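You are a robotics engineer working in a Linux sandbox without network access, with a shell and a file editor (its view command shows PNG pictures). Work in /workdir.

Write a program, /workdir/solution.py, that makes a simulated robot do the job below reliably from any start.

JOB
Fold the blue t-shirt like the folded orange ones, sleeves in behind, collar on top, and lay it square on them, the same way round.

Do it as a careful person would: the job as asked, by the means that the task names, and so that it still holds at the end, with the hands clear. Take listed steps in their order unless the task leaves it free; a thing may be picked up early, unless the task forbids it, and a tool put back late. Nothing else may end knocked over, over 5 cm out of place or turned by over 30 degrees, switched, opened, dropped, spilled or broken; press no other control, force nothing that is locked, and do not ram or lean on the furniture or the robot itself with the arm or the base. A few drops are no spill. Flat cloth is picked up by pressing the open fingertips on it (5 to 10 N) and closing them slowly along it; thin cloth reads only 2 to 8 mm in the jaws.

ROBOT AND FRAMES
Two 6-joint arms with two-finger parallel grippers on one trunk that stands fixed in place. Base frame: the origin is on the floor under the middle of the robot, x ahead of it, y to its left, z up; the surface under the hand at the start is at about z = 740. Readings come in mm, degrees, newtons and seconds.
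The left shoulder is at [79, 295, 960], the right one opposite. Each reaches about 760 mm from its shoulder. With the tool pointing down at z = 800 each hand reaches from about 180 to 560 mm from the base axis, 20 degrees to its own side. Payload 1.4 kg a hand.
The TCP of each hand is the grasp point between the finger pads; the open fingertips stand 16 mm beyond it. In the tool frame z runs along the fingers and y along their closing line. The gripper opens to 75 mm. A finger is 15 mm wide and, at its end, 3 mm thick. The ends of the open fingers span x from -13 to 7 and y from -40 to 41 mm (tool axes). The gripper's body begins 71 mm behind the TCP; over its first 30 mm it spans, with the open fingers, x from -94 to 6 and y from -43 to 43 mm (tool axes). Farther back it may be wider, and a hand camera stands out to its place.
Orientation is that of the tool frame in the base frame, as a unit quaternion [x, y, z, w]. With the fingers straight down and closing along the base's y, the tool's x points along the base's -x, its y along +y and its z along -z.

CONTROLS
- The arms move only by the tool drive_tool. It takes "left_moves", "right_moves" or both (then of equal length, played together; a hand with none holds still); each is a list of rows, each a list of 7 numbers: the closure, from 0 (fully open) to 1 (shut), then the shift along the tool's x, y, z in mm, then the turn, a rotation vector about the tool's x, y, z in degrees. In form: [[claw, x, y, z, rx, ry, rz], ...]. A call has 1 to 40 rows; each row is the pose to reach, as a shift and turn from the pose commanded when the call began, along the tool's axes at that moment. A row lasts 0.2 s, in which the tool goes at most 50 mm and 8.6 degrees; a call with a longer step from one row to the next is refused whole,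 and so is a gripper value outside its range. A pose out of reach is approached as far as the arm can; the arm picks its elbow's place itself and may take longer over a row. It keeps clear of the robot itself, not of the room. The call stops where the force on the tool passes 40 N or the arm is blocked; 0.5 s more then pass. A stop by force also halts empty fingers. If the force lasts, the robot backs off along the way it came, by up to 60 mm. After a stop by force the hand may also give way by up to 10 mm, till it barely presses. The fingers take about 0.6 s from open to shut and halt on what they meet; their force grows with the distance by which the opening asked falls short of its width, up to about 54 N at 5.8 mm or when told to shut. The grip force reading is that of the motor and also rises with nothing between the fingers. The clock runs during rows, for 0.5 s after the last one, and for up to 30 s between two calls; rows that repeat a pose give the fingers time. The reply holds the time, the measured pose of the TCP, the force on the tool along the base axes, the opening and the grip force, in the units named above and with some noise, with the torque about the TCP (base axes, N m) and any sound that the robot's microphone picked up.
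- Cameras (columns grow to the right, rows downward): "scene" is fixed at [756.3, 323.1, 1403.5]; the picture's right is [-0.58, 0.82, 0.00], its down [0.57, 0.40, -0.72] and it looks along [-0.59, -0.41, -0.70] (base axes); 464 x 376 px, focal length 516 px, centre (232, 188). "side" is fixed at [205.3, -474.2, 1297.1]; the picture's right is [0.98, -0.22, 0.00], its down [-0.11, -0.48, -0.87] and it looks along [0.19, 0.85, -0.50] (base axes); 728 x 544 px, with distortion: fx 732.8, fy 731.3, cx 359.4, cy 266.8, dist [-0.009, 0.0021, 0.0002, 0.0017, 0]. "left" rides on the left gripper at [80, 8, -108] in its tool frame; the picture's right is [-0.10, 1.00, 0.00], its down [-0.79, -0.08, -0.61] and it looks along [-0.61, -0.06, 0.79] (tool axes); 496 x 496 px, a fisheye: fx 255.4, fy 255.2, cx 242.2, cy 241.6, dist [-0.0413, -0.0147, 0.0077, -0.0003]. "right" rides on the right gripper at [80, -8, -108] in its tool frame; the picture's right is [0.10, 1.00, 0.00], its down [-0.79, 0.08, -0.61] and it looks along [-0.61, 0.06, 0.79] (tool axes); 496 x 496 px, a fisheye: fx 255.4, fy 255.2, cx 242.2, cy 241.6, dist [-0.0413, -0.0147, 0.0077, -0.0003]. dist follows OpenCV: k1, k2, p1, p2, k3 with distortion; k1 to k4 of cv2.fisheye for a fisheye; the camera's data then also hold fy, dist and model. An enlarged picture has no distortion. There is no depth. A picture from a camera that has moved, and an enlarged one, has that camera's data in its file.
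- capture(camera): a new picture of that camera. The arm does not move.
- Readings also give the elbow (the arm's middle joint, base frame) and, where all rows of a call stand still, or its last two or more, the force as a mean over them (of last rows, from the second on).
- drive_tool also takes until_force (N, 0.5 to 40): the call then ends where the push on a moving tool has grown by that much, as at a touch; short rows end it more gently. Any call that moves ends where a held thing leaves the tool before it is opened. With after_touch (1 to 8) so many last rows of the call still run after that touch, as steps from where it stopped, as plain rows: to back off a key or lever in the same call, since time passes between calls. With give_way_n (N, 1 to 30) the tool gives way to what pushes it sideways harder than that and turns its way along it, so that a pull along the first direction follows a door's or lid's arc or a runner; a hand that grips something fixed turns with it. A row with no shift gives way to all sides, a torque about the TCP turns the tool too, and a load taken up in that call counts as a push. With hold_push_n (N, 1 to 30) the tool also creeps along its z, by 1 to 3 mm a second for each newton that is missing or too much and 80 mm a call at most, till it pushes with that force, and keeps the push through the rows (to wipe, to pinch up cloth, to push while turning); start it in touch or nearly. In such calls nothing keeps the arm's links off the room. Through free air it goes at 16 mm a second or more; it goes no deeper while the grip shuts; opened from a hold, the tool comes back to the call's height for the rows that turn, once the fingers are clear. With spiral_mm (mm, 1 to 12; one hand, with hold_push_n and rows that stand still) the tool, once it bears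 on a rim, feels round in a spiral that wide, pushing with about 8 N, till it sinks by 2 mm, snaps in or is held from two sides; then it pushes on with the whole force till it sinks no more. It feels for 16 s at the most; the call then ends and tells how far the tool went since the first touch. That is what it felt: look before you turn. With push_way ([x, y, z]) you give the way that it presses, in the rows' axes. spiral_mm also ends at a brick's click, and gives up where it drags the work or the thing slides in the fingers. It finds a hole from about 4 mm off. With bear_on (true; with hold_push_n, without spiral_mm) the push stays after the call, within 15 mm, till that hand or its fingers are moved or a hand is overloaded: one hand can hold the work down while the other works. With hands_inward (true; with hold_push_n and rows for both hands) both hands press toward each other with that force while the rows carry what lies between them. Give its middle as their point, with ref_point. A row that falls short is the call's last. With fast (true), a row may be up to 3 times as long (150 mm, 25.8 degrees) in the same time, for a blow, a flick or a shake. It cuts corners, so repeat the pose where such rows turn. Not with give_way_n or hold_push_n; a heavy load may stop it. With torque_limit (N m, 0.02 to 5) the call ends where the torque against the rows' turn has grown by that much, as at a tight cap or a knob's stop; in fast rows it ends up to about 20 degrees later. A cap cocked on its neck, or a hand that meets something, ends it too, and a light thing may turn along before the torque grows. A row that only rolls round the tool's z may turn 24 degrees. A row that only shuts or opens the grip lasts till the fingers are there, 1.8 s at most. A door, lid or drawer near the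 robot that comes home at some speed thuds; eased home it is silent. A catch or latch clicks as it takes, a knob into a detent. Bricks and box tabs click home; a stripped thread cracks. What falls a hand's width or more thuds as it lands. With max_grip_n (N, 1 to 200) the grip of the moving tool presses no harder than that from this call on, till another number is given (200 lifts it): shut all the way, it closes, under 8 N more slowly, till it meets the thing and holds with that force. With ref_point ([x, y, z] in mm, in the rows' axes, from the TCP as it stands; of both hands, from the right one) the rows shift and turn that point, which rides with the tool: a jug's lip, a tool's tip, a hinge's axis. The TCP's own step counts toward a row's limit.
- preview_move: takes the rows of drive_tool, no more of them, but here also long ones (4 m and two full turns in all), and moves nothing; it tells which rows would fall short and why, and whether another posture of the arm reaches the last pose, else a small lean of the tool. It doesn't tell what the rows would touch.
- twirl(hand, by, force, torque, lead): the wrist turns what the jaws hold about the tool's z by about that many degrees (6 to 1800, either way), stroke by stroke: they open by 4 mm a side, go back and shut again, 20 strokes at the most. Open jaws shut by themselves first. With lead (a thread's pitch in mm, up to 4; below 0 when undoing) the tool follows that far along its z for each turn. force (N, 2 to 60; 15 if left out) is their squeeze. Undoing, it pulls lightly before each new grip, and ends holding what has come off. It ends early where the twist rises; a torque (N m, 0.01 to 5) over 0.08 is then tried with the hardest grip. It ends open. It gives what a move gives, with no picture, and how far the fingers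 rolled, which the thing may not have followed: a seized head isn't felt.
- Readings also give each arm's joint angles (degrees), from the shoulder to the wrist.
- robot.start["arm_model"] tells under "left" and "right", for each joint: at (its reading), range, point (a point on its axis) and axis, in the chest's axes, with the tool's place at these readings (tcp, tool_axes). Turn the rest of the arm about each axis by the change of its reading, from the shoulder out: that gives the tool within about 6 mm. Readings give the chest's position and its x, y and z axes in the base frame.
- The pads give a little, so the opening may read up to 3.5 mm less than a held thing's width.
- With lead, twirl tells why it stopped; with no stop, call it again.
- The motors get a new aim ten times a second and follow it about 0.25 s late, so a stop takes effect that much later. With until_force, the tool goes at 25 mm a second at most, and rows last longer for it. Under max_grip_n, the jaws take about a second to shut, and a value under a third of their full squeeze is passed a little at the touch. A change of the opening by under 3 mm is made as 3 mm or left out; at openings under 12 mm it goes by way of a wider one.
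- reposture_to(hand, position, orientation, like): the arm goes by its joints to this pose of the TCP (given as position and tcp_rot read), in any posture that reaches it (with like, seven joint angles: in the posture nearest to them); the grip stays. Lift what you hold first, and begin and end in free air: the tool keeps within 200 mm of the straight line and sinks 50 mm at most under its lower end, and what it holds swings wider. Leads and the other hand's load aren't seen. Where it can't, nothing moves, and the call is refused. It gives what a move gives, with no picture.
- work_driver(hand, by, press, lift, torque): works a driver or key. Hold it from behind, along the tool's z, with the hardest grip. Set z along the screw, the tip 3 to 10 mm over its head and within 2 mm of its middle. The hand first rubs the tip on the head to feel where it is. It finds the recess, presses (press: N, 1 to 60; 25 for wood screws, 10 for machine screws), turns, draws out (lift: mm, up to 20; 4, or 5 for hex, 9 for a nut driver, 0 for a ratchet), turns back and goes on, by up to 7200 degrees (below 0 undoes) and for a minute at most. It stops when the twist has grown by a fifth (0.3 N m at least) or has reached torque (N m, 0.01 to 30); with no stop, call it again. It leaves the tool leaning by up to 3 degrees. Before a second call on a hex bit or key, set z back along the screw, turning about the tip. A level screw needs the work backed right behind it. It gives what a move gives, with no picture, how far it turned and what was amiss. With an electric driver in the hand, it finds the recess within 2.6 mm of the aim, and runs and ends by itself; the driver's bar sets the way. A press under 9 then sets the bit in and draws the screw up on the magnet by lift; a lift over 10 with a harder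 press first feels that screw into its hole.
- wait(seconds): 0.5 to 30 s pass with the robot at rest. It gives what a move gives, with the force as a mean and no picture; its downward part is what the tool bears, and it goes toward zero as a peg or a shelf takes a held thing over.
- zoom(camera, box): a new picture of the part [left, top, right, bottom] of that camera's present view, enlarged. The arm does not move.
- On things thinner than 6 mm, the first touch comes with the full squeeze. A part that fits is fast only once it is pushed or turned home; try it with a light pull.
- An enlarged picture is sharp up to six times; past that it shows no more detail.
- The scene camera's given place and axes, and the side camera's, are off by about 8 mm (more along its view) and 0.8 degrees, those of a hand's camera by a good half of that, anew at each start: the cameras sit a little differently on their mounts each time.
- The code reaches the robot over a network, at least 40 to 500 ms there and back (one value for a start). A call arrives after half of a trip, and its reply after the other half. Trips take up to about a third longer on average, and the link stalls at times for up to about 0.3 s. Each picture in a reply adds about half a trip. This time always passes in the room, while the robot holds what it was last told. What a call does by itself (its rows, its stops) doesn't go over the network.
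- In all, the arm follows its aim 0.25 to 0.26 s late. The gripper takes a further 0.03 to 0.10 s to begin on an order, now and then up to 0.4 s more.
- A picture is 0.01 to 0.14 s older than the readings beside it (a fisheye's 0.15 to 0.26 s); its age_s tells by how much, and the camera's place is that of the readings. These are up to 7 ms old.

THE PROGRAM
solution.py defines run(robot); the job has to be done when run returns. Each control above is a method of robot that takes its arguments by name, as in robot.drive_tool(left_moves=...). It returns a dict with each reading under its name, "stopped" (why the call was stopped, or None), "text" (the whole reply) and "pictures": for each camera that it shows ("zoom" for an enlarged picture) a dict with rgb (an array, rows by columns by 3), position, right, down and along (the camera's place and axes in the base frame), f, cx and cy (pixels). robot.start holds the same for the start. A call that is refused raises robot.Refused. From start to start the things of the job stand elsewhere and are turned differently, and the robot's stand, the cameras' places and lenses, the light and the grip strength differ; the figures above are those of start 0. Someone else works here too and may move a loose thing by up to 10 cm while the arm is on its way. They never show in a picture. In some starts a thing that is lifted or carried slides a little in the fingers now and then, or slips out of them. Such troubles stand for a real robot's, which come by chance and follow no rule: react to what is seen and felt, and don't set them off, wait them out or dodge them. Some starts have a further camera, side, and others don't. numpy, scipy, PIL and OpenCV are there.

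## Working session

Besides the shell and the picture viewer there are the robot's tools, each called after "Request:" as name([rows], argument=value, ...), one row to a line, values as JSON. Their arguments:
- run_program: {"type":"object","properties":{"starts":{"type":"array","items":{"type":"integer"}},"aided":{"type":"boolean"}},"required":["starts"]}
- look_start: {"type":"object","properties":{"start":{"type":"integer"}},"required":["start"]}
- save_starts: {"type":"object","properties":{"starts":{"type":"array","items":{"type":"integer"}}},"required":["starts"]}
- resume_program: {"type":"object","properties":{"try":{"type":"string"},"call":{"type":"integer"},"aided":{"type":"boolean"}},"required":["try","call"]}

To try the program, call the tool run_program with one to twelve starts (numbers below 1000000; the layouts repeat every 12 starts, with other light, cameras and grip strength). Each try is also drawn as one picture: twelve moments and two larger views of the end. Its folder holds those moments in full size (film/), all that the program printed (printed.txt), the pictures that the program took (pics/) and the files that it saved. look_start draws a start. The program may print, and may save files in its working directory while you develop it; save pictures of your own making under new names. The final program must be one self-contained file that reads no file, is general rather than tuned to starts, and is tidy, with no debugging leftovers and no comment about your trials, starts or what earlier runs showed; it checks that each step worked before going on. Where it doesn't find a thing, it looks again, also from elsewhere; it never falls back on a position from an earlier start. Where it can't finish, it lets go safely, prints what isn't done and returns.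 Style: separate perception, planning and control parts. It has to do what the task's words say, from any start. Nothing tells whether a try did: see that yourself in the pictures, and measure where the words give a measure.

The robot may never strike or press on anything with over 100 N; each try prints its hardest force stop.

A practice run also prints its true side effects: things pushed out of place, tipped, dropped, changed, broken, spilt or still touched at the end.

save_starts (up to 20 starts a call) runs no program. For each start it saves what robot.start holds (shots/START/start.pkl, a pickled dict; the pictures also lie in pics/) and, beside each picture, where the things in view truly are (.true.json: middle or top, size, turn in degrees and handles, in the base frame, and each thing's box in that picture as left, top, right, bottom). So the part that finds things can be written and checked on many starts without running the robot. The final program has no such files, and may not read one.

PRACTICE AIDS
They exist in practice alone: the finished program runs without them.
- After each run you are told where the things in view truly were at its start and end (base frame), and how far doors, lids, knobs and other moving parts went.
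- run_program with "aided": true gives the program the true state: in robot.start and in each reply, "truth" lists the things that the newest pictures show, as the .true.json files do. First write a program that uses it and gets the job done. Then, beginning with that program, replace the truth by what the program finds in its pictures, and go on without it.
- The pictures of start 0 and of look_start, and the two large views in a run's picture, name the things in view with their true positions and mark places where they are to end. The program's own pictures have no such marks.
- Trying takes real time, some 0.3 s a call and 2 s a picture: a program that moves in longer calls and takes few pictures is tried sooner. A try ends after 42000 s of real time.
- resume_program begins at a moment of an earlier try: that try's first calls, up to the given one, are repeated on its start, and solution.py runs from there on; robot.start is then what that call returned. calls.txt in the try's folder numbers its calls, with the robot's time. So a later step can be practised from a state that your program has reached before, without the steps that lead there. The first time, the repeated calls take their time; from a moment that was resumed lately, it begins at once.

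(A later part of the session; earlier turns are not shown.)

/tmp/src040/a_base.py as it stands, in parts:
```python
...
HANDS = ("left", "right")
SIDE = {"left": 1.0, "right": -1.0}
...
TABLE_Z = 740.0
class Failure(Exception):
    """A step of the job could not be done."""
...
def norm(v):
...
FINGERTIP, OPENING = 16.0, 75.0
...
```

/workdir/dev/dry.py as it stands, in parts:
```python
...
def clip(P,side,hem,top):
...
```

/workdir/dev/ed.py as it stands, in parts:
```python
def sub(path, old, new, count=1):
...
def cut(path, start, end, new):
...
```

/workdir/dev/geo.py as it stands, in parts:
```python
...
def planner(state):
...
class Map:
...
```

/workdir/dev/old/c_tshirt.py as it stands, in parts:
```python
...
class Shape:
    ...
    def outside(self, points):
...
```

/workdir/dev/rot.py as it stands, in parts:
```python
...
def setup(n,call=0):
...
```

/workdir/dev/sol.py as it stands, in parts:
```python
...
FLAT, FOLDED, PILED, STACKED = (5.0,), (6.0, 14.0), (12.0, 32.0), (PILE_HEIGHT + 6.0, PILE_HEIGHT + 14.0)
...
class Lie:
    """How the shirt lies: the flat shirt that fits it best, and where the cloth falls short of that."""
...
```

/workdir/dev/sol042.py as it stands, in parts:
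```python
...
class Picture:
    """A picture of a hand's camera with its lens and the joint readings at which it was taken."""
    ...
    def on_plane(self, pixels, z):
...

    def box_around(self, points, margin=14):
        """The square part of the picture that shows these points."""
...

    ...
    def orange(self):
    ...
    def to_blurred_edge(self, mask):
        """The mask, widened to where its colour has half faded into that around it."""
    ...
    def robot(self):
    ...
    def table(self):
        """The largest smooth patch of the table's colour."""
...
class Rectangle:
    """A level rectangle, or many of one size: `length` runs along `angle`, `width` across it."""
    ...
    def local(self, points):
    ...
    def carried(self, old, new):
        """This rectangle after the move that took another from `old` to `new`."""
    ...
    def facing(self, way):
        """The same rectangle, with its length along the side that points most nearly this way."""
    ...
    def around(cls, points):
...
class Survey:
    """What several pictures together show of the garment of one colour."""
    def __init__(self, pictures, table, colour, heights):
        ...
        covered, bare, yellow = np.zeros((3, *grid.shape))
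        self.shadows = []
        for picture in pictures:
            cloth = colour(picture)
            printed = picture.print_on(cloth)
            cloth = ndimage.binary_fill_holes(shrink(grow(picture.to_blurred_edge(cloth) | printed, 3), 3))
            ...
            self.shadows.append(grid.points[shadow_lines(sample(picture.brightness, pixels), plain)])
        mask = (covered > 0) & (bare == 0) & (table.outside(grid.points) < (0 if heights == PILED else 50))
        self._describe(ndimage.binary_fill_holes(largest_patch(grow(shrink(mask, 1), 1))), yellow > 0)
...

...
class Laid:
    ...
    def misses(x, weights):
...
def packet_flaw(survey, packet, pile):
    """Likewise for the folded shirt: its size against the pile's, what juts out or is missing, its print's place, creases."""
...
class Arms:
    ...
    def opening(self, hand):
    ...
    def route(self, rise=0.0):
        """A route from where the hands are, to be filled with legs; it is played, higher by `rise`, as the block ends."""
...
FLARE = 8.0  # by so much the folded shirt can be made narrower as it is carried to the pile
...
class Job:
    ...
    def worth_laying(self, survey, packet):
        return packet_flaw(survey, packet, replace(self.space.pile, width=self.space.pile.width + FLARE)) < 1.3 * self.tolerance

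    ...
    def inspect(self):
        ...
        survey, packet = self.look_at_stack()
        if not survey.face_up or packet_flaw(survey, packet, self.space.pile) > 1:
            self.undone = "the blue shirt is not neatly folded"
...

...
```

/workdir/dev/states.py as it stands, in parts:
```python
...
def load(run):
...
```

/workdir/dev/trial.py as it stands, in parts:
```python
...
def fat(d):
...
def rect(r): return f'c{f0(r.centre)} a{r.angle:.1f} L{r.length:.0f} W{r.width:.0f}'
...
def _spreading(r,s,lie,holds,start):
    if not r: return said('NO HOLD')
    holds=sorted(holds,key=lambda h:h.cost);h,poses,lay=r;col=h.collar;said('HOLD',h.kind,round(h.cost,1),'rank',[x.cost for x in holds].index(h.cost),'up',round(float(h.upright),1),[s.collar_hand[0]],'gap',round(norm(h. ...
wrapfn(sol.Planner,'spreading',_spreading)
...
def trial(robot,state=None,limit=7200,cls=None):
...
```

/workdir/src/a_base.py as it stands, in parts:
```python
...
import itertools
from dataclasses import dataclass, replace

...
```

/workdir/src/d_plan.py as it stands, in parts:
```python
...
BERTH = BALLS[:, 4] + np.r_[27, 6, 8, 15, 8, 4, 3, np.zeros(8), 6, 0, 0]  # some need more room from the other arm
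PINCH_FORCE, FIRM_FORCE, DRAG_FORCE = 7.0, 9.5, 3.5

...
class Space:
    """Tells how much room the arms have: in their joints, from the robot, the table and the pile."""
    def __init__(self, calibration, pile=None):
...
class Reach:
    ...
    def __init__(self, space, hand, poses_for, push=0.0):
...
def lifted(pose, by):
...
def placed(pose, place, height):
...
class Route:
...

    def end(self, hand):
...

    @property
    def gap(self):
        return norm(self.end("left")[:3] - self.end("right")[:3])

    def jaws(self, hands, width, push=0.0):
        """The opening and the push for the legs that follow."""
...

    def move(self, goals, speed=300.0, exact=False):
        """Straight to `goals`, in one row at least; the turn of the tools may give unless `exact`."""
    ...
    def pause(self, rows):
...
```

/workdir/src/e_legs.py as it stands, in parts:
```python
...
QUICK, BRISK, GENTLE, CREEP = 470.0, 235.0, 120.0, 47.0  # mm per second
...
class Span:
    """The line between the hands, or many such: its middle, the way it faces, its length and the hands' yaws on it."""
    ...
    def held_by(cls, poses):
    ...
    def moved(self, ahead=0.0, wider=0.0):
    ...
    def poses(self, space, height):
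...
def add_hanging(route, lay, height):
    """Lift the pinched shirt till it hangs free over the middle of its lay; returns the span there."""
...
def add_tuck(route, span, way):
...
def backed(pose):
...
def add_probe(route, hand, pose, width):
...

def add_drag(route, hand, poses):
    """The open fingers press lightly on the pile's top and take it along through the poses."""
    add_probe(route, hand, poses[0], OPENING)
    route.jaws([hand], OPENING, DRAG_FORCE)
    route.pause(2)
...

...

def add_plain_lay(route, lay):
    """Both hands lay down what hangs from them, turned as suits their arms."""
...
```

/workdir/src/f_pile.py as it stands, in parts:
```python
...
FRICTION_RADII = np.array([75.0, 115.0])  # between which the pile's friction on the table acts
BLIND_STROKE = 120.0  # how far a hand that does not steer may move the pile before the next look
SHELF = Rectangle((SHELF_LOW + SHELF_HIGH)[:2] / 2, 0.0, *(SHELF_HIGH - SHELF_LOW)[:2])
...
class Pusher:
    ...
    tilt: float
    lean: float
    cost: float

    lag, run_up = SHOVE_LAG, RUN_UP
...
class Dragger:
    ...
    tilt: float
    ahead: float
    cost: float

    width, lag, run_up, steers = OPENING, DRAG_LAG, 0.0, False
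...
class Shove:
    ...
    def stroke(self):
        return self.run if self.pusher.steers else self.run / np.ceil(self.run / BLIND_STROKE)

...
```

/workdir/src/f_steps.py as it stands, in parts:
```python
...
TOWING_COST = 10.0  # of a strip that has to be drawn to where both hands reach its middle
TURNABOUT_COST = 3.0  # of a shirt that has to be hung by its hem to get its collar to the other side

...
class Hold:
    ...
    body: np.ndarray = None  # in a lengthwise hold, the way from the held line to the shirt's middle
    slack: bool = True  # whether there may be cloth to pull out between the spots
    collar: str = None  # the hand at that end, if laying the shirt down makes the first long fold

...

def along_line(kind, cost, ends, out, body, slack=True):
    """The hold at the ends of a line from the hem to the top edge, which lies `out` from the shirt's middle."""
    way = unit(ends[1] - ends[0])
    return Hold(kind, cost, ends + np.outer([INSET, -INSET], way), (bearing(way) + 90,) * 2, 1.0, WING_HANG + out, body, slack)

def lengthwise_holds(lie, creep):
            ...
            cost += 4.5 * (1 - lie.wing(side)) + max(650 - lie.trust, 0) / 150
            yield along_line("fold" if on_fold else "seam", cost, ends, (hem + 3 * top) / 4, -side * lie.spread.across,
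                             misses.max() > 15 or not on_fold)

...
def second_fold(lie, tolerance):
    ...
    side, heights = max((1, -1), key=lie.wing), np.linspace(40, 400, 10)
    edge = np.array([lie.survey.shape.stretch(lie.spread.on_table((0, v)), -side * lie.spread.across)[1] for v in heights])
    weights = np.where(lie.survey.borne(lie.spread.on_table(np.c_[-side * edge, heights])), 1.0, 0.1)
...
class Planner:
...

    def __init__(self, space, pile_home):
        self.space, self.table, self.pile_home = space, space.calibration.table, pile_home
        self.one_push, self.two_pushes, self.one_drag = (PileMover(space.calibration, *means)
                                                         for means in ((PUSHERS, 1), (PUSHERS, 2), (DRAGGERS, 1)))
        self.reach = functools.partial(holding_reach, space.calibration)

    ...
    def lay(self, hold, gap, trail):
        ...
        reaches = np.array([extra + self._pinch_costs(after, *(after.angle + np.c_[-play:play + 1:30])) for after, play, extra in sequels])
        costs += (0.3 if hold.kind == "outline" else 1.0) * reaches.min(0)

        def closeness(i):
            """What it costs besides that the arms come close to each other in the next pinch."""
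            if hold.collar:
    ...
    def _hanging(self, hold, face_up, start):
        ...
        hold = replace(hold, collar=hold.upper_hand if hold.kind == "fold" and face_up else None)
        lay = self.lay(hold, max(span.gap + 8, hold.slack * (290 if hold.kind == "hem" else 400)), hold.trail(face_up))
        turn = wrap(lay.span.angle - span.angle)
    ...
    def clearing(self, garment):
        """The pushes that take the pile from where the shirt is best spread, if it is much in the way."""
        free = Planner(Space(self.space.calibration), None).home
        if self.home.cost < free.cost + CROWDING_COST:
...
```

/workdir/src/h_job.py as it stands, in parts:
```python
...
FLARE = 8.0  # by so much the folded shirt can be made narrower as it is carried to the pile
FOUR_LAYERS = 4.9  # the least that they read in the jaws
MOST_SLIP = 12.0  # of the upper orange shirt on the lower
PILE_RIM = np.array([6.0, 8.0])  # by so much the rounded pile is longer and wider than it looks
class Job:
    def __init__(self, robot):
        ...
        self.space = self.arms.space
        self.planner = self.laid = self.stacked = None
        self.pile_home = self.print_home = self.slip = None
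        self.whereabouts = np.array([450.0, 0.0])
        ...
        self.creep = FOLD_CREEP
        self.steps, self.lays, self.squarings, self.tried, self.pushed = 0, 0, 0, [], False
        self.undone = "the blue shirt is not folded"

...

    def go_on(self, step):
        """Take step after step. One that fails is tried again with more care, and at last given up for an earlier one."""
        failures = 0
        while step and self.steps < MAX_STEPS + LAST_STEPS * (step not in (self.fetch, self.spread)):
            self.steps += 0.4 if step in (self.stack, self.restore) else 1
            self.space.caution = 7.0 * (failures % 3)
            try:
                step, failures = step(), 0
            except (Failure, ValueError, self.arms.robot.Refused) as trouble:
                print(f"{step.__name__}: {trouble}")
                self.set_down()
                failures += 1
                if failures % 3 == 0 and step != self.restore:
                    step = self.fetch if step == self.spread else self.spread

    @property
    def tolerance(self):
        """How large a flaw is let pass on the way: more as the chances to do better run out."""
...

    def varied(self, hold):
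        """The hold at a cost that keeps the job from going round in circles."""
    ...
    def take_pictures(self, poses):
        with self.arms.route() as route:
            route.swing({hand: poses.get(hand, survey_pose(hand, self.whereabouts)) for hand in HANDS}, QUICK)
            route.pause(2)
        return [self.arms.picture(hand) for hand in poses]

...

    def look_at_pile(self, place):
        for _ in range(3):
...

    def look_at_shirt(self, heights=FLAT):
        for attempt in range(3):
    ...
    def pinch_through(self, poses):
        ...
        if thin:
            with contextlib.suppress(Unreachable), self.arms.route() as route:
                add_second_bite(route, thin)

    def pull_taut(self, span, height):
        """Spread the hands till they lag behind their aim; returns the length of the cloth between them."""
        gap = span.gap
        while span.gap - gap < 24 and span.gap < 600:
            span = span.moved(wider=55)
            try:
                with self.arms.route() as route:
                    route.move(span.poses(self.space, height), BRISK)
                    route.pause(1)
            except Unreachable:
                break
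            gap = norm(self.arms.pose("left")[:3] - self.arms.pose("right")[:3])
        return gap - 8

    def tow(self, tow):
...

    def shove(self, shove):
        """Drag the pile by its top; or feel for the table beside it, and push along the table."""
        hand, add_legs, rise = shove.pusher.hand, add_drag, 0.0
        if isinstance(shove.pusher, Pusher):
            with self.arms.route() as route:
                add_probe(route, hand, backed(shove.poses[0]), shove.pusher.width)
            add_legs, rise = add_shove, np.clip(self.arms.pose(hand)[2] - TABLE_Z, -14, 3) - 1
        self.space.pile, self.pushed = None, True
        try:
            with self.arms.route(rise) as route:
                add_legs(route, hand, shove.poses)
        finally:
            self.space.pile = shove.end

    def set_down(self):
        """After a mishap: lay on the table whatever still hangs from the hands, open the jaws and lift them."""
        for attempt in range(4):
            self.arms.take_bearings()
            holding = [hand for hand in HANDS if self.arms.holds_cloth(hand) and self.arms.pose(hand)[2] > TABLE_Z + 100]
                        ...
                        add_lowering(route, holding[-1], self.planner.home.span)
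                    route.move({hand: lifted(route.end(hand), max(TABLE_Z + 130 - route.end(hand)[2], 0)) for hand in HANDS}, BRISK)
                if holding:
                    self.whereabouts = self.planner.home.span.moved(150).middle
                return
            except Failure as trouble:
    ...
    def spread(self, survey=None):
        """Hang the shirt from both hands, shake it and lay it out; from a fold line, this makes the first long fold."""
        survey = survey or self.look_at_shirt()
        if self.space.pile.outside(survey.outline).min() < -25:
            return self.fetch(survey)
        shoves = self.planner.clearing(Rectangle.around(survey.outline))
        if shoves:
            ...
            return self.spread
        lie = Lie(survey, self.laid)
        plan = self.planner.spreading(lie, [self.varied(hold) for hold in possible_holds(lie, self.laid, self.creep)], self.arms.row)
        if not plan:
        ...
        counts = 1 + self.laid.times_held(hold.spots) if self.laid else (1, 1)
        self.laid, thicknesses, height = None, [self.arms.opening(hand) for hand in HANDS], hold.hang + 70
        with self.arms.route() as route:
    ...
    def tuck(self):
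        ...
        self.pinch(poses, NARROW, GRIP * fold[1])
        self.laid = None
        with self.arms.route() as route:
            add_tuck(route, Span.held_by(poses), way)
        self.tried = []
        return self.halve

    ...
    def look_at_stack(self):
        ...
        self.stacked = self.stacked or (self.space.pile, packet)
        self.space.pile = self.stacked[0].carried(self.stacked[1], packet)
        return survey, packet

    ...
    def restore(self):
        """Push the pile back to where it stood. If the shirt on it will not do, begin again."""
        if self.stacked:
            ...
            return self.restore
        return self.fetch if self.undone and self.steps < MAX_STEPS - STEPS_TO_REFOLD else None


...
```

```bash
cd /workdir/dev; export OMP_NUM_THREADS=1; cat > /tmp/e.py <<'EOF'
from ed import *
# --- job
sub('h_job.py','''        self.planner = self.laid = self.stacked = None
''','''        self.planner = self.laid = self.stacked = self.shoved = None
''')
sub('h_job.py','''        self.steps, self.lays, self.squarings, self.tried, self.pushed = 0, 0, 0, [], False
''','''        self.steps = self.lays = self.squarings = 0
        self.tried, self.balked, self.pushed, self.pile_seen = [], [], False, False
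''')
cut('h_job.py','    def go_on','    @property\n    def tolerance','''    def go_on(self, step):
        """Take step after step. One that fails is tried again with more care, and at last given up for another."""
        resorts = {self.spread: (3, self.fetch), self.stack: (6, self.spread), self.inspect: (3, self.restore),
                   self.restore: (6, self.begin_again)}
        failures = 0
        while step and self.steps < MAX_STEPS + LAST_STEPS * (step not in (self.fetch, self.spread)):
            self.steps += 0.4 if step in (self.stack, self.restore) else 1
            self.space.caution = 7.0 * (failures % 3)
            try:
                step, failures = step(), 0
            except (Failure, ValueError, self.arms.robot.Refused) as trouble:
                print(f"{step.__name__}: {trouble}")
                self.set_down()
                patience, resort = resorts.get(step, (3, self.spread))
                step, failures = (step, failures + 1) if failures + 1 < patience else (resort, 0)

''')
cut('h_job.py','    def look_at_pile','    def look_at_shirt','''    def note_pile(self, pile):
        """The pile is seen to stand here. A way of shoving that has hardly moved it is remembered."""
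        if self.shoved and norm(pile.centre - self.shoved.pile.centre) < self.shoved.stroke / 2 - 15:
            self.balked.append(self.shoved.pusher)
        self.space.pile, self.shoved, self.pile_seen = pile, None, True
        self.pile_home = self.pile_home if self.pushed else pile
        self.planner = Planner(self.space, self.pile_home, self.balked)

    def look_at_pile(self, place):
        for _ in range(3):
            survey = self.survey(self.overlook(place), Picture.orange, PILED)
            if survey.found and survey.face_up and (not survey.cut_off or norm(survey.centre - place) < 25):
                seen = Rectangle.around(survey.outline).facing(survey.centre - survey.print_centre)
                self.print_home = self.print_home if self.pushed else seen.local(survey.print_centre)
                self.slip = 2 * (seen.local(survey.print_centre) - self.print_home)
                return self.note_pile(Rectangle(seen.centre, seen.angle, *PILE_RIM + [seen.length, seen.width]))
            place = survey.centre if survey.found else self.search(Picture.orange, PILED)
        raise Failure("the pile of orange shirts was not found")

''')
cut('h_job.py','    def pull_taut','    def tow','''    def pull_taut(self, span, height):
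        """Spread the hands till they lag behind their aim; returns the gap to aim at for a light pull. The cloth
        stretches by about as much as the arms lag."""
        lag = 0.0
        with contextlib.suppress(Unreachable):
            while lag < 20 and span.gap < 600:
                with self.arms.route() as route:
                    route.move(span.moved(wider=55).poses(self.space, height), BRISK)
                    route.pause(1)
                span = span.moved(wider=55)
                lag = span.gap - norm(self.arms.pose("left")[:3] - self.arms.pose("right")[:3])
        return span.gap - max(2 * lag - LIGHT_PULL, 0)

''')
sub('h_job.py','FOUR_LAYERS =','LIGHT_PULL = 30.0  # by so much the hands aim beyond the length of the cloth that they lay out\nFOUR_LAYERS =')
cut('h_job.py','    def shove','    def set_down','''    def shove(self, shove):
        """Feel for the table beside the pile and push along it; or drag the pile by its top, more firmly after each slip."""
        hand, rise, self.shoved = shove.pusher.hand, 0.0, shove
        if isinstance(shove.pusher, Pusher):
            with self.arms.route() as route:
                add_probe(route, hand, backed(shove.poses[0]), shove.pusher.width)
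            add_legs, rise = add_shove, np.clip(self.arms.pose(hand)[2] - TABLE_Z, -14, 12) + SKIM
        else:
            slips = sum(isinstance(pusher, Dragger) for pusher in self.balked)
            add_legs = functools.partial(add_drag, force=min(DRAG_FORCE + 2 * slips, 11.0))
        self.space.pile, self.pushed, self.pile_seen = None, True, False
        try:
            with self.arms.route(rise) as route:
                add_legs(route, hand, shove.poses)
        finally:
            self.space.pile = shove.end

''')
sub('h_job.py','MOST_SLIP =','SKIM = 2.5  # how much higher than where it has pressed on the table a hand pushes the pile\nMOST_SLIP =')
sub('h_job.py','''                    route.move({hand: lifted(route.end(hand), max(TABLE_Z + 130 - route.end(hand)[2], 0)) for hand in HANDS}, BRISK)
                if holding:
                    self.whereabouts = self.planner.home.span.moved(150).middle
''','''                    add_retreat(route, 30.0 * attempt)
                if holding:
                    self.laid, self.whereabouts = None, self.planner.home.span.moved(150).middle
''')
sub('h_job.py','''        self.laid = self.stacked = None
        self.undone,''','''        self.laid, self.stacked, self.pile_seen = None, None, self.pile_seen and not self.stacked
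        self.undone,''')
cut('h_job.py','''        shoves = self.planner.clearing''','''        lie = Lie(survey, self.laid)
        plan''','''        if not self.pile_seen:
            self.look_at_pile(self.space.pile.centre)
        shoves = self.planner.clearing(Rectangle.around(survey.outline))
        if shoves:
            self.shove(shoves[0])
            return self.spread
''')
cut('h_job.py','''        self.laid, thicknesses, height =''','''        with contextlib.suppress(Unreachable), self.arms.route() as route:
            route.move(hanging''','''        thicknesses, height = [self.arms.opening(hand) for hand in HANDS], hold.hang + 70
        with self.arms.route() as route:
            hanging = add_hanging(route, lay, height)
        self.laid, gap = None, self.pull_taut(hanging, height)
        hanging, lay = replace(hanging, gap=gap - 10), self.planner.widened(lay, hold, gap, self.arms.row)
''')
sub('h_job.py','''        self.laid = None
        with self.arms.route() as route:
            add_tuck(route, Span.held_by(poses), way)
        self.tried = []
''','''        with self.arms.route() as route:
            add_tuck(route, Span.held_by(poses), way)
        self.laid, self.tried = None, []
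''')
sub('h_job.py','''        self.space.pile = self.stacked[0].carried(self.stacked[1], packet)
''','''        self.note_pile(self.stacked[0].carried(self.stacked[1], packet))
''')
sub('h_job.py','''        """Push the pile back to where it stood. If the shirt on it will not do, begin again."""''','''        """Push the pile back to where it stood."""''')
sub('h_job.py','''        return self.fetch if self.undone and self.steps < MAX_STEPS - STEPS_TO_REFOLD else None
''','''        return self.begin_again()

    def begin_again(self):
        """If the shirt on the pile will not do, take it off and fold it anew."""
        return self.fetch if self.undone and self.steps < MAX_STEPS - STEPS_TO_REFOLD else None
''')
# --- legs
sub('e_legs.py','def add_drag(route, hand, poses):','def add_drag(route, hand, poses, force):')
sub('e_legs.py','route.jaws([hand], OPENING, DRAG_FORCE)','route.jaws([hand], OPENING, force)')
sub('d_plan.py','7.0, 9.5, 3.5','7.0, 9.5, 5.0')
sub('e_legs.py','def add_plain_lay','''def add_retreat(route, apart):
    """The empty hands rise clear of the table, each drawing so far to its own side."""
    starts = {hand: route.end(hand) for hand in HANDS}
    for height, aside in ((45, 0.0), (130, apart)):
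        route.move({hand: placed(pose, pose[:2] + [0, aside * SIDE[hand]], max(height, pose[2] - TABLE_Z))
                    for hand, pose in starts.items()}, BRISK)


def add_plain_lay''')
# --- pile
sub('a_base.py','import dataclass, replace','import dataclass, field, replace')
sub('f_pile.py','''    lean: float
    cost: float
''','''    lean: float
    cost: float = field(compare=False)
''')
sub('f_pile.py','''    ahead: float
    cost: float
''','''    ahead: float
    cost: float = field(compare=False)
''')
sub('f_pile.py','BLIND_STROKE = 120.0  # how far a hand that does not steer may move the pile before the next look','BLIND_STROKE, STEERED_STROKE = 120.0, 280.0  # how far a hand may move the pile before the next look')
sub('f_pile.py','return self.run if self.pusher.steers else self.run / np.ceil(self.run / BLIND_STROKE)','return self.run / np.ceil(self.run / (STEERED_STROKE if self.pusher.steers else BLIND_STROKE))')
# --- steps
sub('f_steps.py','''    slack: bool = True  # whether there may be cloth to pull out between the spots
''','')
sub('f_steps.py','def along_line(kind, cost, ends, out, body, slack=True):','def along_line(kind, cost, ends, out, body):')
sub('f_steps.py','WING_HANG + out, body, slack)','WING_HANG + out, body)')
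sub('f_steps.py','''-side * lie.spread.across,
                             misses.max() > 15 or not on_fold)''','-side * lie.spread.across)')
sub('f_steps.py','max(span.gap + 8, hold.slack * (290 if hold.kind == "hem" else 400))','max(span.gap + 15, 290 if hold.kind == "hem" else 400)')
sub('f_steps.py','''    def __init__(self, space, pile_home):
        self.space, self.table, self.pile_home = space, space.calibration.table, pile_home
        self.one_push, self.two_pushes, self.one_drag = (PileMover(space.calibration, *means)
                                                         for means in ((PUSHERS, 1), (PUSHERS, 2), (DRAGGERS, 1)))
''','''    def __init__(self, space, pile_home=None, balked=()):
        self.space, self.table, self.pile_home = space, space.calibration.table, pile_home
        self.one_push, self.two_pushes, self.one_drag = (
            PileMover(space.calibration, [replace(pusher, cost=pusher.cost + balked.count(pusher)) for pusher in pushers], depth)
            for pushers, depth in ((PUSHERS, 1), (PUSHERS, 2), (DRAGGERS, 1)))
''')
sub('f_steps.py','Planner(Space(self.space.calibration), None).home','Planner(Space(self.space.calibration)).home')
sub('/workdir/dev/trial.py',"'slack',h.slack,","'slack',True,")
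EOF
PYTHONPATH=. python3 /tmp/e.py; python3 build.py; grep -n "field" ../src/*.py; python3 shoves.py 042 2>&1 | head -5; grep -h "STOP\|stopped" ../runs/042_start128/log.txt | head -5; sed -n 1,60p dbg.py
```

```text
../src/a_base.py:5:from dataclasses import dataclass, field, replace
../src/c_tshirt.py:73:    field, stamp = Grid(survey.centre - 560, survey.centre + 560, 8.0), Grid((-340, -340), (348, 348), 8.0)
../src/c_tshirt.py:74:    distance = survey.shape.outside(field.points)
../src/c_tshirt.py:75:    near = (trust(field.points) * np.exp(-(distance / 12) ** 2)).astype(np.float32)
../src/c_tshirt.py:83:        guesses.append(Spread(field.to_world(cell) + 340, angle, score))
../src/f_pile.py:59:    cost: float = field(compare=False)
../src/f_pile.py:86:    cost: float = field(compare=False)
042_120 Pr t-12 l10 side83 r493-492 [534, -317, -2]->[526, -228, 11] err [0, -3, 0]
042_120 Pr t-14 l0 side-90 r454-455 [527, -231, 11]->[539, -320, 3] err [7, -5, -2]
042_121 Pr t-14 l0 side90 r406-346 [428, -377, 9]->[418, -213, 9] err [-3, -16, 6]
042_121 Pr t-14 l0 side-90 r371-354 [413, -230, 15]->[428, -380, 8] err [5, 15, -1]
042_122 Pr t-8 l0 side90 r461-459 [485, -413, -16]->[479, -162, 19] err [-3, -2, 4]
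#388 drive_tool t=591.6 real=1/4639 rows=23 {'fast': False} L [271, 357, 1123] F[0, 0, -1] w39.5 R [-48, -666, 760] F[-1, 0, 2] w0.0 stopped in row 7 (right hand): the force on the tool passed its limit at 45 N (the readings are from after the stop); the commanded pose is now the measured one
    TEXT stops so far: 1, the hardest at 45 N | stopped in row 7 (right hand): the force on the tool passed its limit at 45 N (the readings are from after the stop); the commanded pose is now the measured one
>> PRINT stack: stopped in row 7 (right hand): the force on the tool passed its limit at 45 N (the readings are from after the stop); the commanded pose is now the measured one
    raise Stopped(self.reply["stopped"] or "a hand fell short")
sol.Stopped: stopped in row 7 (right hand): the force on the tool passed its limit at 45 N (the readings are from after the stop); the commanded pose is now the measured one
"""development wrapper: logs every call and saves pictures"""
import sys,os,time,pickle,traceback
sys.path.insert(0,'/workdir/dev')
import numpy as np
np.set_printoptions(precision=1,suppress=True,linewidth=200)
LOG=None
def log(*a):
    global LOG
    if LOG is None: LOG=open('log.txt','a')
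    print(*a,file=LOG,flush=True)
def start_no(): return int(os.getcwd().split('start')[-1].split('_')[0])
def blue(truth):
    for t in truth or []:
        if t['name'].startswith('blue'): return t
class Spy:
    def __init__(s,robot):
        s.r=robot;s.start=robot.start;s.Refused=robot.Refused;s.n=0;s.last=robot.start;s.truth=robot.start.get('truth');s.t0=time.time();s.tag='';s.seen=[]
    def __getattr__(s,name):
        def call(**kw):
            t=time.time();r=getattr(s.r,name)(**kw);s.n+=1
            if name=='preview_move':
                if 'every row' not in r['text']: log('PREVIEW',r['text'])
                return r
            s.seen=r.get('truth') or s.seen
            if blue(r.get('truth')): s.truth=r['truth']
            if name in('capture','zoom'):
                log(f"#{s.n} {name} {kw['camera']} real={time.time()-t:.0f}")
            else:
                if 'time_s' in r: s.last=r
                pickle.dump((s.n,name,kw,{k:v for k,v in r.items() if k!='pictures'}),open('calls.pkl','ab'))
                n=max([len(v) for k,v in kw.items() if k.endswith('_moves')]+[0])
                log(f"#{s.n} {name} t={r.get('time_s')} real={time.time()-t:.0f}/{time.time()-s.t0:.0f} rows={n}",{k:v for k,v in kw.items() if not k.endswith('_moves')} or '',
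                    *[f"{h[0].upper()} {np.round(r[h+'_position']).astype(int).tolist()} F{np.round(r[h+'_force']).astype(int).tolist()} w{r[h+'_grip_width']}" for h in('left','right') if h+'_position' in r],r.get('stopped') or '')
                extra=[l for l in r['text'].split('\n') if l and not l.startswith(('left_','right_','time_s','chest','left joints','right joints','truth'))]
                if extra: log('    TEXT',' | '.join(extra)[:400])
            return r
        return call
def draw(S,name,marks=(),polys=(),half=380):
    """top view mosaic: robot at the bottom, its left on the left"""
    import cv2,sol
    c=S.centre if S.found else np.array([450,50.]);g=sol.Grid(c-half,c+half,1.5);best=np.full(g.shape,-1e9);im=np.zeros((*g.shape,3),np.float32)
    for p in S.pictures:
        px=g.pixels(p,sol.CLOTH_Z);ok=sol.sample(~sol.grow(sol.shrink(p.robot(),2),4),px)>.9
        w=np.where(ok,-sol.norm(g.points-p.position[:2])*(1 if p.fisheye is not None else .5),-1e8);u=w>best;im[u]=sol.sample(p.rgb,px)[u];best[u]=w[u]
    im=np.clip(im*1.25,0,255).astype(np.uint8)[...,::-1].copy()
    T=lambda P:(g.shape[0]-1-g.to_cells(P)[...,::-1]).astype(np.int32)
    im=im.transpose(1,0,2)[::-1,::-1].copy()
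    if S.found: cv2.polylines(im,[T(S.outline)],True,(255,255,255),1)
    for P in polys: cv2.polylines(im,[T(np.asarray(P))],True,(0,0,255),1)
    for p,t,col in marks:
        q=tuple(map(int,T(np.asarray(p)[:2])));cv2.circle(im,q,4,col,-1);cv2.putText(im,t,(q[0]+5,q[1]-3),0,.5,col,1)
    if name: cv2.imwrite(name,im)
    return im
```

```bash
cd /workdir/dev; export OMP_NUM_THREADS=1; cat > /tmp/e.py <<'EOF'
from ed import *
sub('h_job.py','''        if not self.pile_seen:
            self.look_at_pile(self.space.pile.centre)
        shoves = self.planner.clearing''','''        shoves = self.planner.clearing''')
sub('h_job.py','''        survey = survey or self.look_at_shirt()
        if self.space.pile.outside''','''        if not self.pile_seen:
            self.look_at_pile(self.space.pile.centre)
        survey = survey or self.look_at_shirt()
        if self.space.pile.outside''')
s=open('/workdir/src/c_tshirt.py').read().replace('field, stamp','scene, stamp').replace('field.points','scene.points').replace('field.to_world','scene.to_world');open('/workdir/src/c_tshirt.py','w').write(s)
EOF
PYTHONPATH=. python3 /tmp/e.py; python3 build.py; cat > /tmp/o.py <<'EOF'
import sys;sys.path.insert(0,'/workdir/dev')
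from trial import *
ims=[]
for f in ['042_start125/look_30_stack_orange','042_start137/look_23_spread_orange']:
    L=pickle.load(open(f'/workdir/runs/{f}.pkl','rb'));p=fat(L['pictures'][0]);T=L['table']
    im=p.rgb[...,::-1].copy();m=p.orange();b=p.to_blurred_edge(m)
    im2=im.copy();im2[b]=(255,0,0);im2[m]=(0,0,255)
    px=np.stack(np.meshgrid(*map(np.arange,p.rgb.shape[1::-1])),-1)
    for z,c in((0,(0,255,0)),(40,(0,255,255))):
        o=(T.outside(p.on_plane(px,TABLE_Z+z))<0).astype(np.uint8);cv2.drawContours(im2,cv2.findContours(o,cv2.RETR_EXTERNAL,cv2.CHAIN_APPROX_SIMPLE)[0],-1,c,1)
    ims+=[im,im2]
cv2.imwrite('/tmp/m.png',cv2.resize(np.hstack(ims),None,fx=.7,fy=.7))
EOF
python3 /tmp/o.py
```

```text
(no output)
```

View /tmp/m.png

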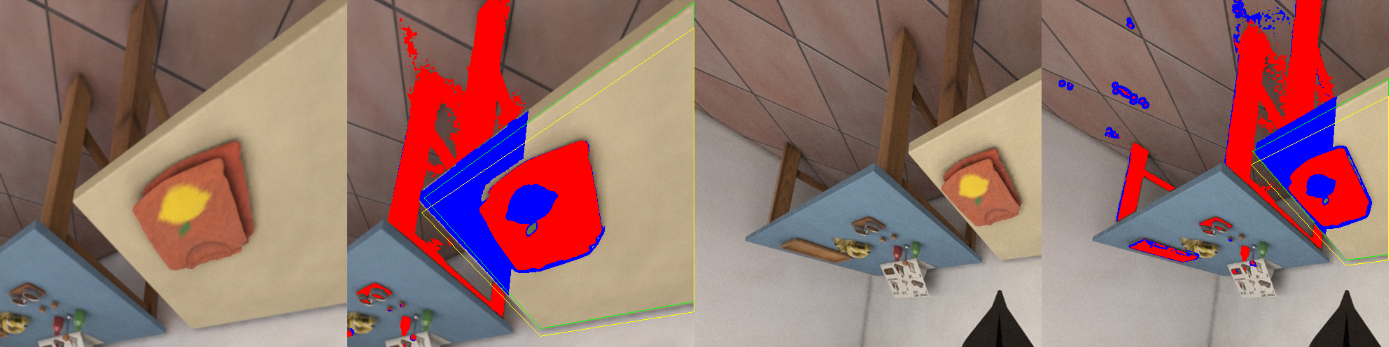

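```bash
cd /workdir/dev; export OMP_NUM_THREADS=1; cat > /tmp/e.py <<'EOF'
from ed import *
sub('b_vision.py','    def box_around','''    def over(self, table, margin, height):
        """The pixels that show the table, a margin round it, or something of this height on it."""
        pixels = np.moveaxis(np.indices(self.rgb.shape[:2])[::-1], 0, -1)
        return np.any([table.outside(self.on_plane(pixels, z)) < margin for z in (TABLE_Z, TABLE_Z + height)], 0)

    def box_around''')
sub('c_survey.py','''        self.shadows = []
        for picture in pictures:
            cloth = colour(picture)
''','''        self.shadows, margin = [], 0 if heights == PILED else 50
        for picture in pictures:
            cloth = colour(picture) & picture.over(table, margin, heights[-1])
''')
sub('c_survey.py','< (0 if heights == PILED else 50))','< margin)')
sub('h_job.py','replace(self.space.pile, width=self.space.pile.width + FLARE)','replace(self.pile_home, width=self.pile_home.width + FLARE)')
sub('h_job.py','packet_flaw(survey, packet, self.space.pile) > 1','packet_flaw(survey, packet, self.pile_home) > 1')
EOF
PYTHONPATH=. python3 /tmp/e.py; python3 build.py; cat > /tmp/o.py <<'EOF'
import sys;sys.path.insert(0,'/workdir/dev')
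from trial import *
import sol042
for d in sorted(glob.glob('/workdir/runs/042_start*')):
    out=[]
    for f in sorted(glob.glob(d+'/look*orange.pkl'))[:7]+(glob.glob(d+'/look_30*orange.pkl')+glob.glob(d+'/look_23*orange.pkl')):
        L=pickle.load(open(f,'rb'));P=[fat(p) for p in L['pictures']];r=[]
        for M in(sol042,sol):
            S=M.Survey(P,L['table'],Picture.orange,PILED)
            if S.found and S.face_up: b=Rectangle.around(S.outline).facing(S.centre-S.print_centre);r.append(f'{b.length:.0f}x{b.width:.0f}'+'c'*int(S.cut_off))
            else: r.append('-')
        out.append(r[0] if r[0]==r[1] else '>'.join(r))
    print(d[-3:],*out)
EOF
time python3 /tmp/o.py
```

```text
120 234x203 235x204 235x205
121 237x209 236x209 237x206
122 238x206 238x206 239x206
124 249x216
125 230x208 235x207 237x206 231x220 232x225 327x341>231x224 224x228 327x341>231x224
126 237x206 238x206 236x207 238x207
127 237x205 237x205 239x206 237x205
128 241x218 240x219 244x222>242x218 273x213>271x212 240x219
131 232x202 234x201 234x203
136 249x215 250x215 243x213c>243x214c 243x213 244x214c 243x214 244x214c
137 237x213 240x208 237x207 238x207 238x207 238x209 237x207 368x276>237x216
140 237x215>238x215 237x215 234x215 228x216 229x213 229x206 249x217c
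real	0m23.277s
user	0m22.605s
sys	0m1.152s
```

```bash
cd /workdir/dev; export OMP_NUM_THREADS=1; cat > /tmp/e.py <<'EOF'
from ed import *
sub('h_job.py','replace(self.pile_home, width=self.pile_home.width + FLARE)','replace(self.pattern, width=self.pattern.width + FLARE)')
sub('h_job.py','packet_flaw(survey, packet, self.pile_home) > 1','packet_flaw(survey, packet, self.pattern) > 1')
sub('h_job.py','''    def varied(self, hold):''','''    @property
    def pattern(self):
        """The size of a folded shirt. The pile looks larger than that if it is seen aslant or has been sheared."""
        return min(self.pile_home, self.space.pile, key=lambda pile: pile.length * pile.width)

    def varied(self, hold):''')
sub('f_steps.py','''        costs += (0.3 if hold.kind == "outline" else 1.0) * reaches.min(0)
''','''        costs += (0.3 if hold.kind == "outline" else 1.0) * reaches.min(0)
        if not hold.collar:
            costs += sum(np.interp(self.table.outside(spans.place(hand)), [-35, 10], [0, BRINK_COST]) for hand in HANDS)
''')
sub('f_steps.py','TURNABOUT_COST =','BRINK_COST = 5.0  # of letting go of a corner beyond the table\'s edge\nTURNABOUT_COST =')
EOF
PYTHONPATH=. python3 /tmp/e.py; python3 build.py; cat geo.py | head -30; cat > /tmp/g.py <<'EOF'
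import sys;sys.path.insert(0,'/workdir/dev')
from rot import *
ims=[]
for n,call in((124,100),(125,200),(128,200)):
    P,d=setup(n,call);ch=P.collar_hand;up=1. if ch=='right' else -1.
    print(n,'collar',ch,'table',rect(P.table))
    m=Map(P.space) if False else None
    for name,h,gap,tr in(('outl300',Hold('outline'),300,1),('outl400',Hold('outline'),400,1),('outl500',Hold('outline'),500,1),('hem',Hold('hem',hang=HEM_HANG),290,-1),('seam+',Hold('seam',upright=up,hang=393),410,1),('seam-',Hold('seam',upright=up,hang=393),410,-1),('fold+',Hold('fold',upright=up,hang=337,collar=ch),440,1),('fold-',Hold('fold',upright=up,hang=337,collar=ch),440,-1)):
        o=[]
        for B in(0,5.):
            sol.BRINK_COST=B;l=P.lay(h,gap,tr);o.append(L(l)+' out'+str([round(float(P.table.outside(l.span.place(x)))) for x in HANDS])+' far'+str([round(float(P.table.outside(l.span.place(x,tr*.75*h.hang)))) for x in HANDS]))
        print('  ',name,o[0],'' if o[0]==o[1] else ' => '+o[1])
EOF
time python3 /tmp/g.py
```

```text
"geometry of layouts: reach of both arms on the table"
import sys;sys.path.insert(0,'/workdir/dev')
from looks import *
import trial;trial.said=lambda *a:0
ST={4:'032_start40/state_032_spread',5:'032_start41/state_028_spread',8:'018_start32/state_028_spread'}
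def planner(state):
    d=pickle.load(open(f'/workdir/runs/{state}.pkl','rb'));sp=Space(d['calibration'],replace(d['pile'],length=244,width=215));return Planner(sp,sp.pile),d
class Map:
    def __init__(s,P,k=.5):
        s.k=k;g=Grid((-150,-800),(850,800),1/k);pts=g.points.reshape(-1,2);im=np.full((len(pts),3),255,np.uint8);on=P.table.outside(pts)<0;im[on]=(215,230,235)
        for c,h in zip((0,2),HANDS):
            r=P.reach(h,0);o=outward(h,pts);im[(r.cost(pts,o)<.8)&on,c]-=50;im[(r.cost(pts,o+90,o-90)<.8)&on,c]-=50
        im[(pts[:,0]<163)&(abs(pts[:,1])<437)]=150
        s.im=im.reshape(*g.shape,3).transpose(1,0,2)[::-1,::-1].copy()
        for x in range(0,801,100): s.poly([(x,-800),(x,800)],(200,200,200));s.text((x,790),x)
        for y in range(-800,801,100): s.poly([(-150,y),(850,y)],(200,200,200));s.text((-140,y),y)
        s.box(P.space.pile,(0,128,255))
    def Q(s,p): p=np.asarray(p,float)[...,:2];return np.round(np.stack([800-p[...,1],850-p[...,0]],-1)*s.k).astype(np.int32)
    def poly(s,p,c,w=1): cv2.polylines(s.im,[s.Q(p)],True,c,w)
    def text(s,p,t,c=(0,0,0)): cv2.putText(s.im,str(t),tuple(s.Q(p).tolist()),0,.4,c,1)
    def box(s,b,c,w=2): s.poly(b.corners(),c,w);s.poly([b.centre,b.point(b.length/2,0)],c,w)
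if __name__=='__main__':
    I=[]
    for n,st in ST.items():
        P,d=planner(st);m=Map(P,.42);h=P.home;m.poly([h.span.place(x) for x in HANDS],(255,0,0),2);m.text(d['whereabouts'],'heap');print(n,rect(P.table),h,rect(P.space.pile),P.stacking_cost(P.space.pile));m.box(P.berth,(0,0,255),1);I.append(m.im)
    cv2.imwrite('/tmp/m.png',np.hstack(I))
124 collar left table c[439, -488] a44.6 L1318 W719
   outl300 [320, -260] 15 T350 c5.5 out[16, -245] far[-147, -311]  => [360, -320] 30 T310 c7.9 out[-40, -330] far[-123, -306]
   outl400 [320, -280] 10 T350 c7.1 out[36, -293] far[-151, -238]  => [340, -340] 15 T310 c10.9 out[-11, -359] far[-174, -197]
   outl500 [300, -300] 5 T350 c9.1 out[64, -321] far[-146, -187]  => [300, -300] 5 T350 c14.1 out[64, -321] far[-146, -187]
   hem [640, -220] 25 T-480 c3.1 out[-174, -272] far[-59, -332] 
   seam+ [340, -320] 15 T368 c1.5 out[7, -349] far[-138, -224]  => [340, -360] 15 T338 c3.8 out[-21, -341] far[-167, -196]
   seam- [540, -280] 30 T-418 c1.5 out[-84, -238] far[-10, -312] 
   fold+ [340, -200] -5 T362 c5.2 out[57, -228] far[-135, -298] 
   fold- [520, -300] 35 T-362 c10.0 out[-66, -219] far[-24, -261] 
125 collar right table c[520, 322] a44.2 L697 W1276
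   outl300 [320, 260] -10 T310 c7.9 out[-284, -40] far[-221, -233] 
   outl400 [320, 260] -10 T350 c5.6 out[-324, 0] far[-180, -193]  => [320, 280] -10 T350 c8.5 out[-338, -14] far[-166, -207]
   outl500 [300, 260] 0 T310 c9.7 out[-322, 27] far[-139, -210]  => [300, 260] 0 T310 c14.7 out[-322, 27] far[-139, -210]
   hem [660, 180] -20 T-480 c2.0 out[-217, -219] far[-332, -71] 
   seam+ [340, 240] -10 T393 c0.8 out[-329, 4] far[-196, -169]  => [340, 280] -10 T368 c2.1 out[-341, -24] far[-168, -196]
   seam- [540, 340] -15 T-418 c0.0 out[-146, -199] far[-281, -48] 
   fold+ [340, 200] 5 T362 c2.6 out[-274, 5] far[-228, -191] 
   fold- [500, 240] 5 T-362 c7.6 out[-281, -138] far[-220, 58] 
128 collar left table c[321, -538] a45.6 L1296 W707
   outl300 [320, -200] 10 T350 c5.0 out[5, -239] far[-52, -227]  => [320, -260] 10 T310 c7.9 out[-37, -281] far[-95, -234]
   outl400 [320, -260] 10 T350 c5.6 out[4, -321] far[-65, -194]  => [340, -300] 10 T310 c8.6 out[-38, -344] far[-80, -151]
   outl500 [320, -260] 5 T350 c6.9 out[31, -348] far[-37, -144]  => [320, -260] 5 T350 c11.9 out[31, -348] far[-37, -144]
   hem [640, -220] 20 T-480 c1.8 out[-135, -217] far[-81, -343] 
   seam+ [340, -240] 10 T393 c0.9 out[8, -326] far[-63, -210]  => [340, -320] 10 T338 c2.1 out[-48, -326] far[-120, -154]
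   seam- [540, -280] 20 T-418 c0.4 out[-145, -192] far[-18, -320] 
   fold+ [340, -200] -5 T362 c2.8 out[9, -271] far[-63, -241] 
   fold- [500, -240] -5 T-362 c8.0 out[-134, -294] far[62, -217] 
real	1m35.679s
user	1m29.867s
sys	0m3.982s
```

```bash
cd /workdir/runs; python3 ../dev/mont.py /tmp/m.png 4 390 042_start128/top_0[89]*blue.png 042_start128/top_4[5689]*blue.png 042_start140/top_1[01]*blue.png 042_start125/top_1[45]*blue.png 042_start124/top_0[56]*blue.png
```

```text
(no output)
```

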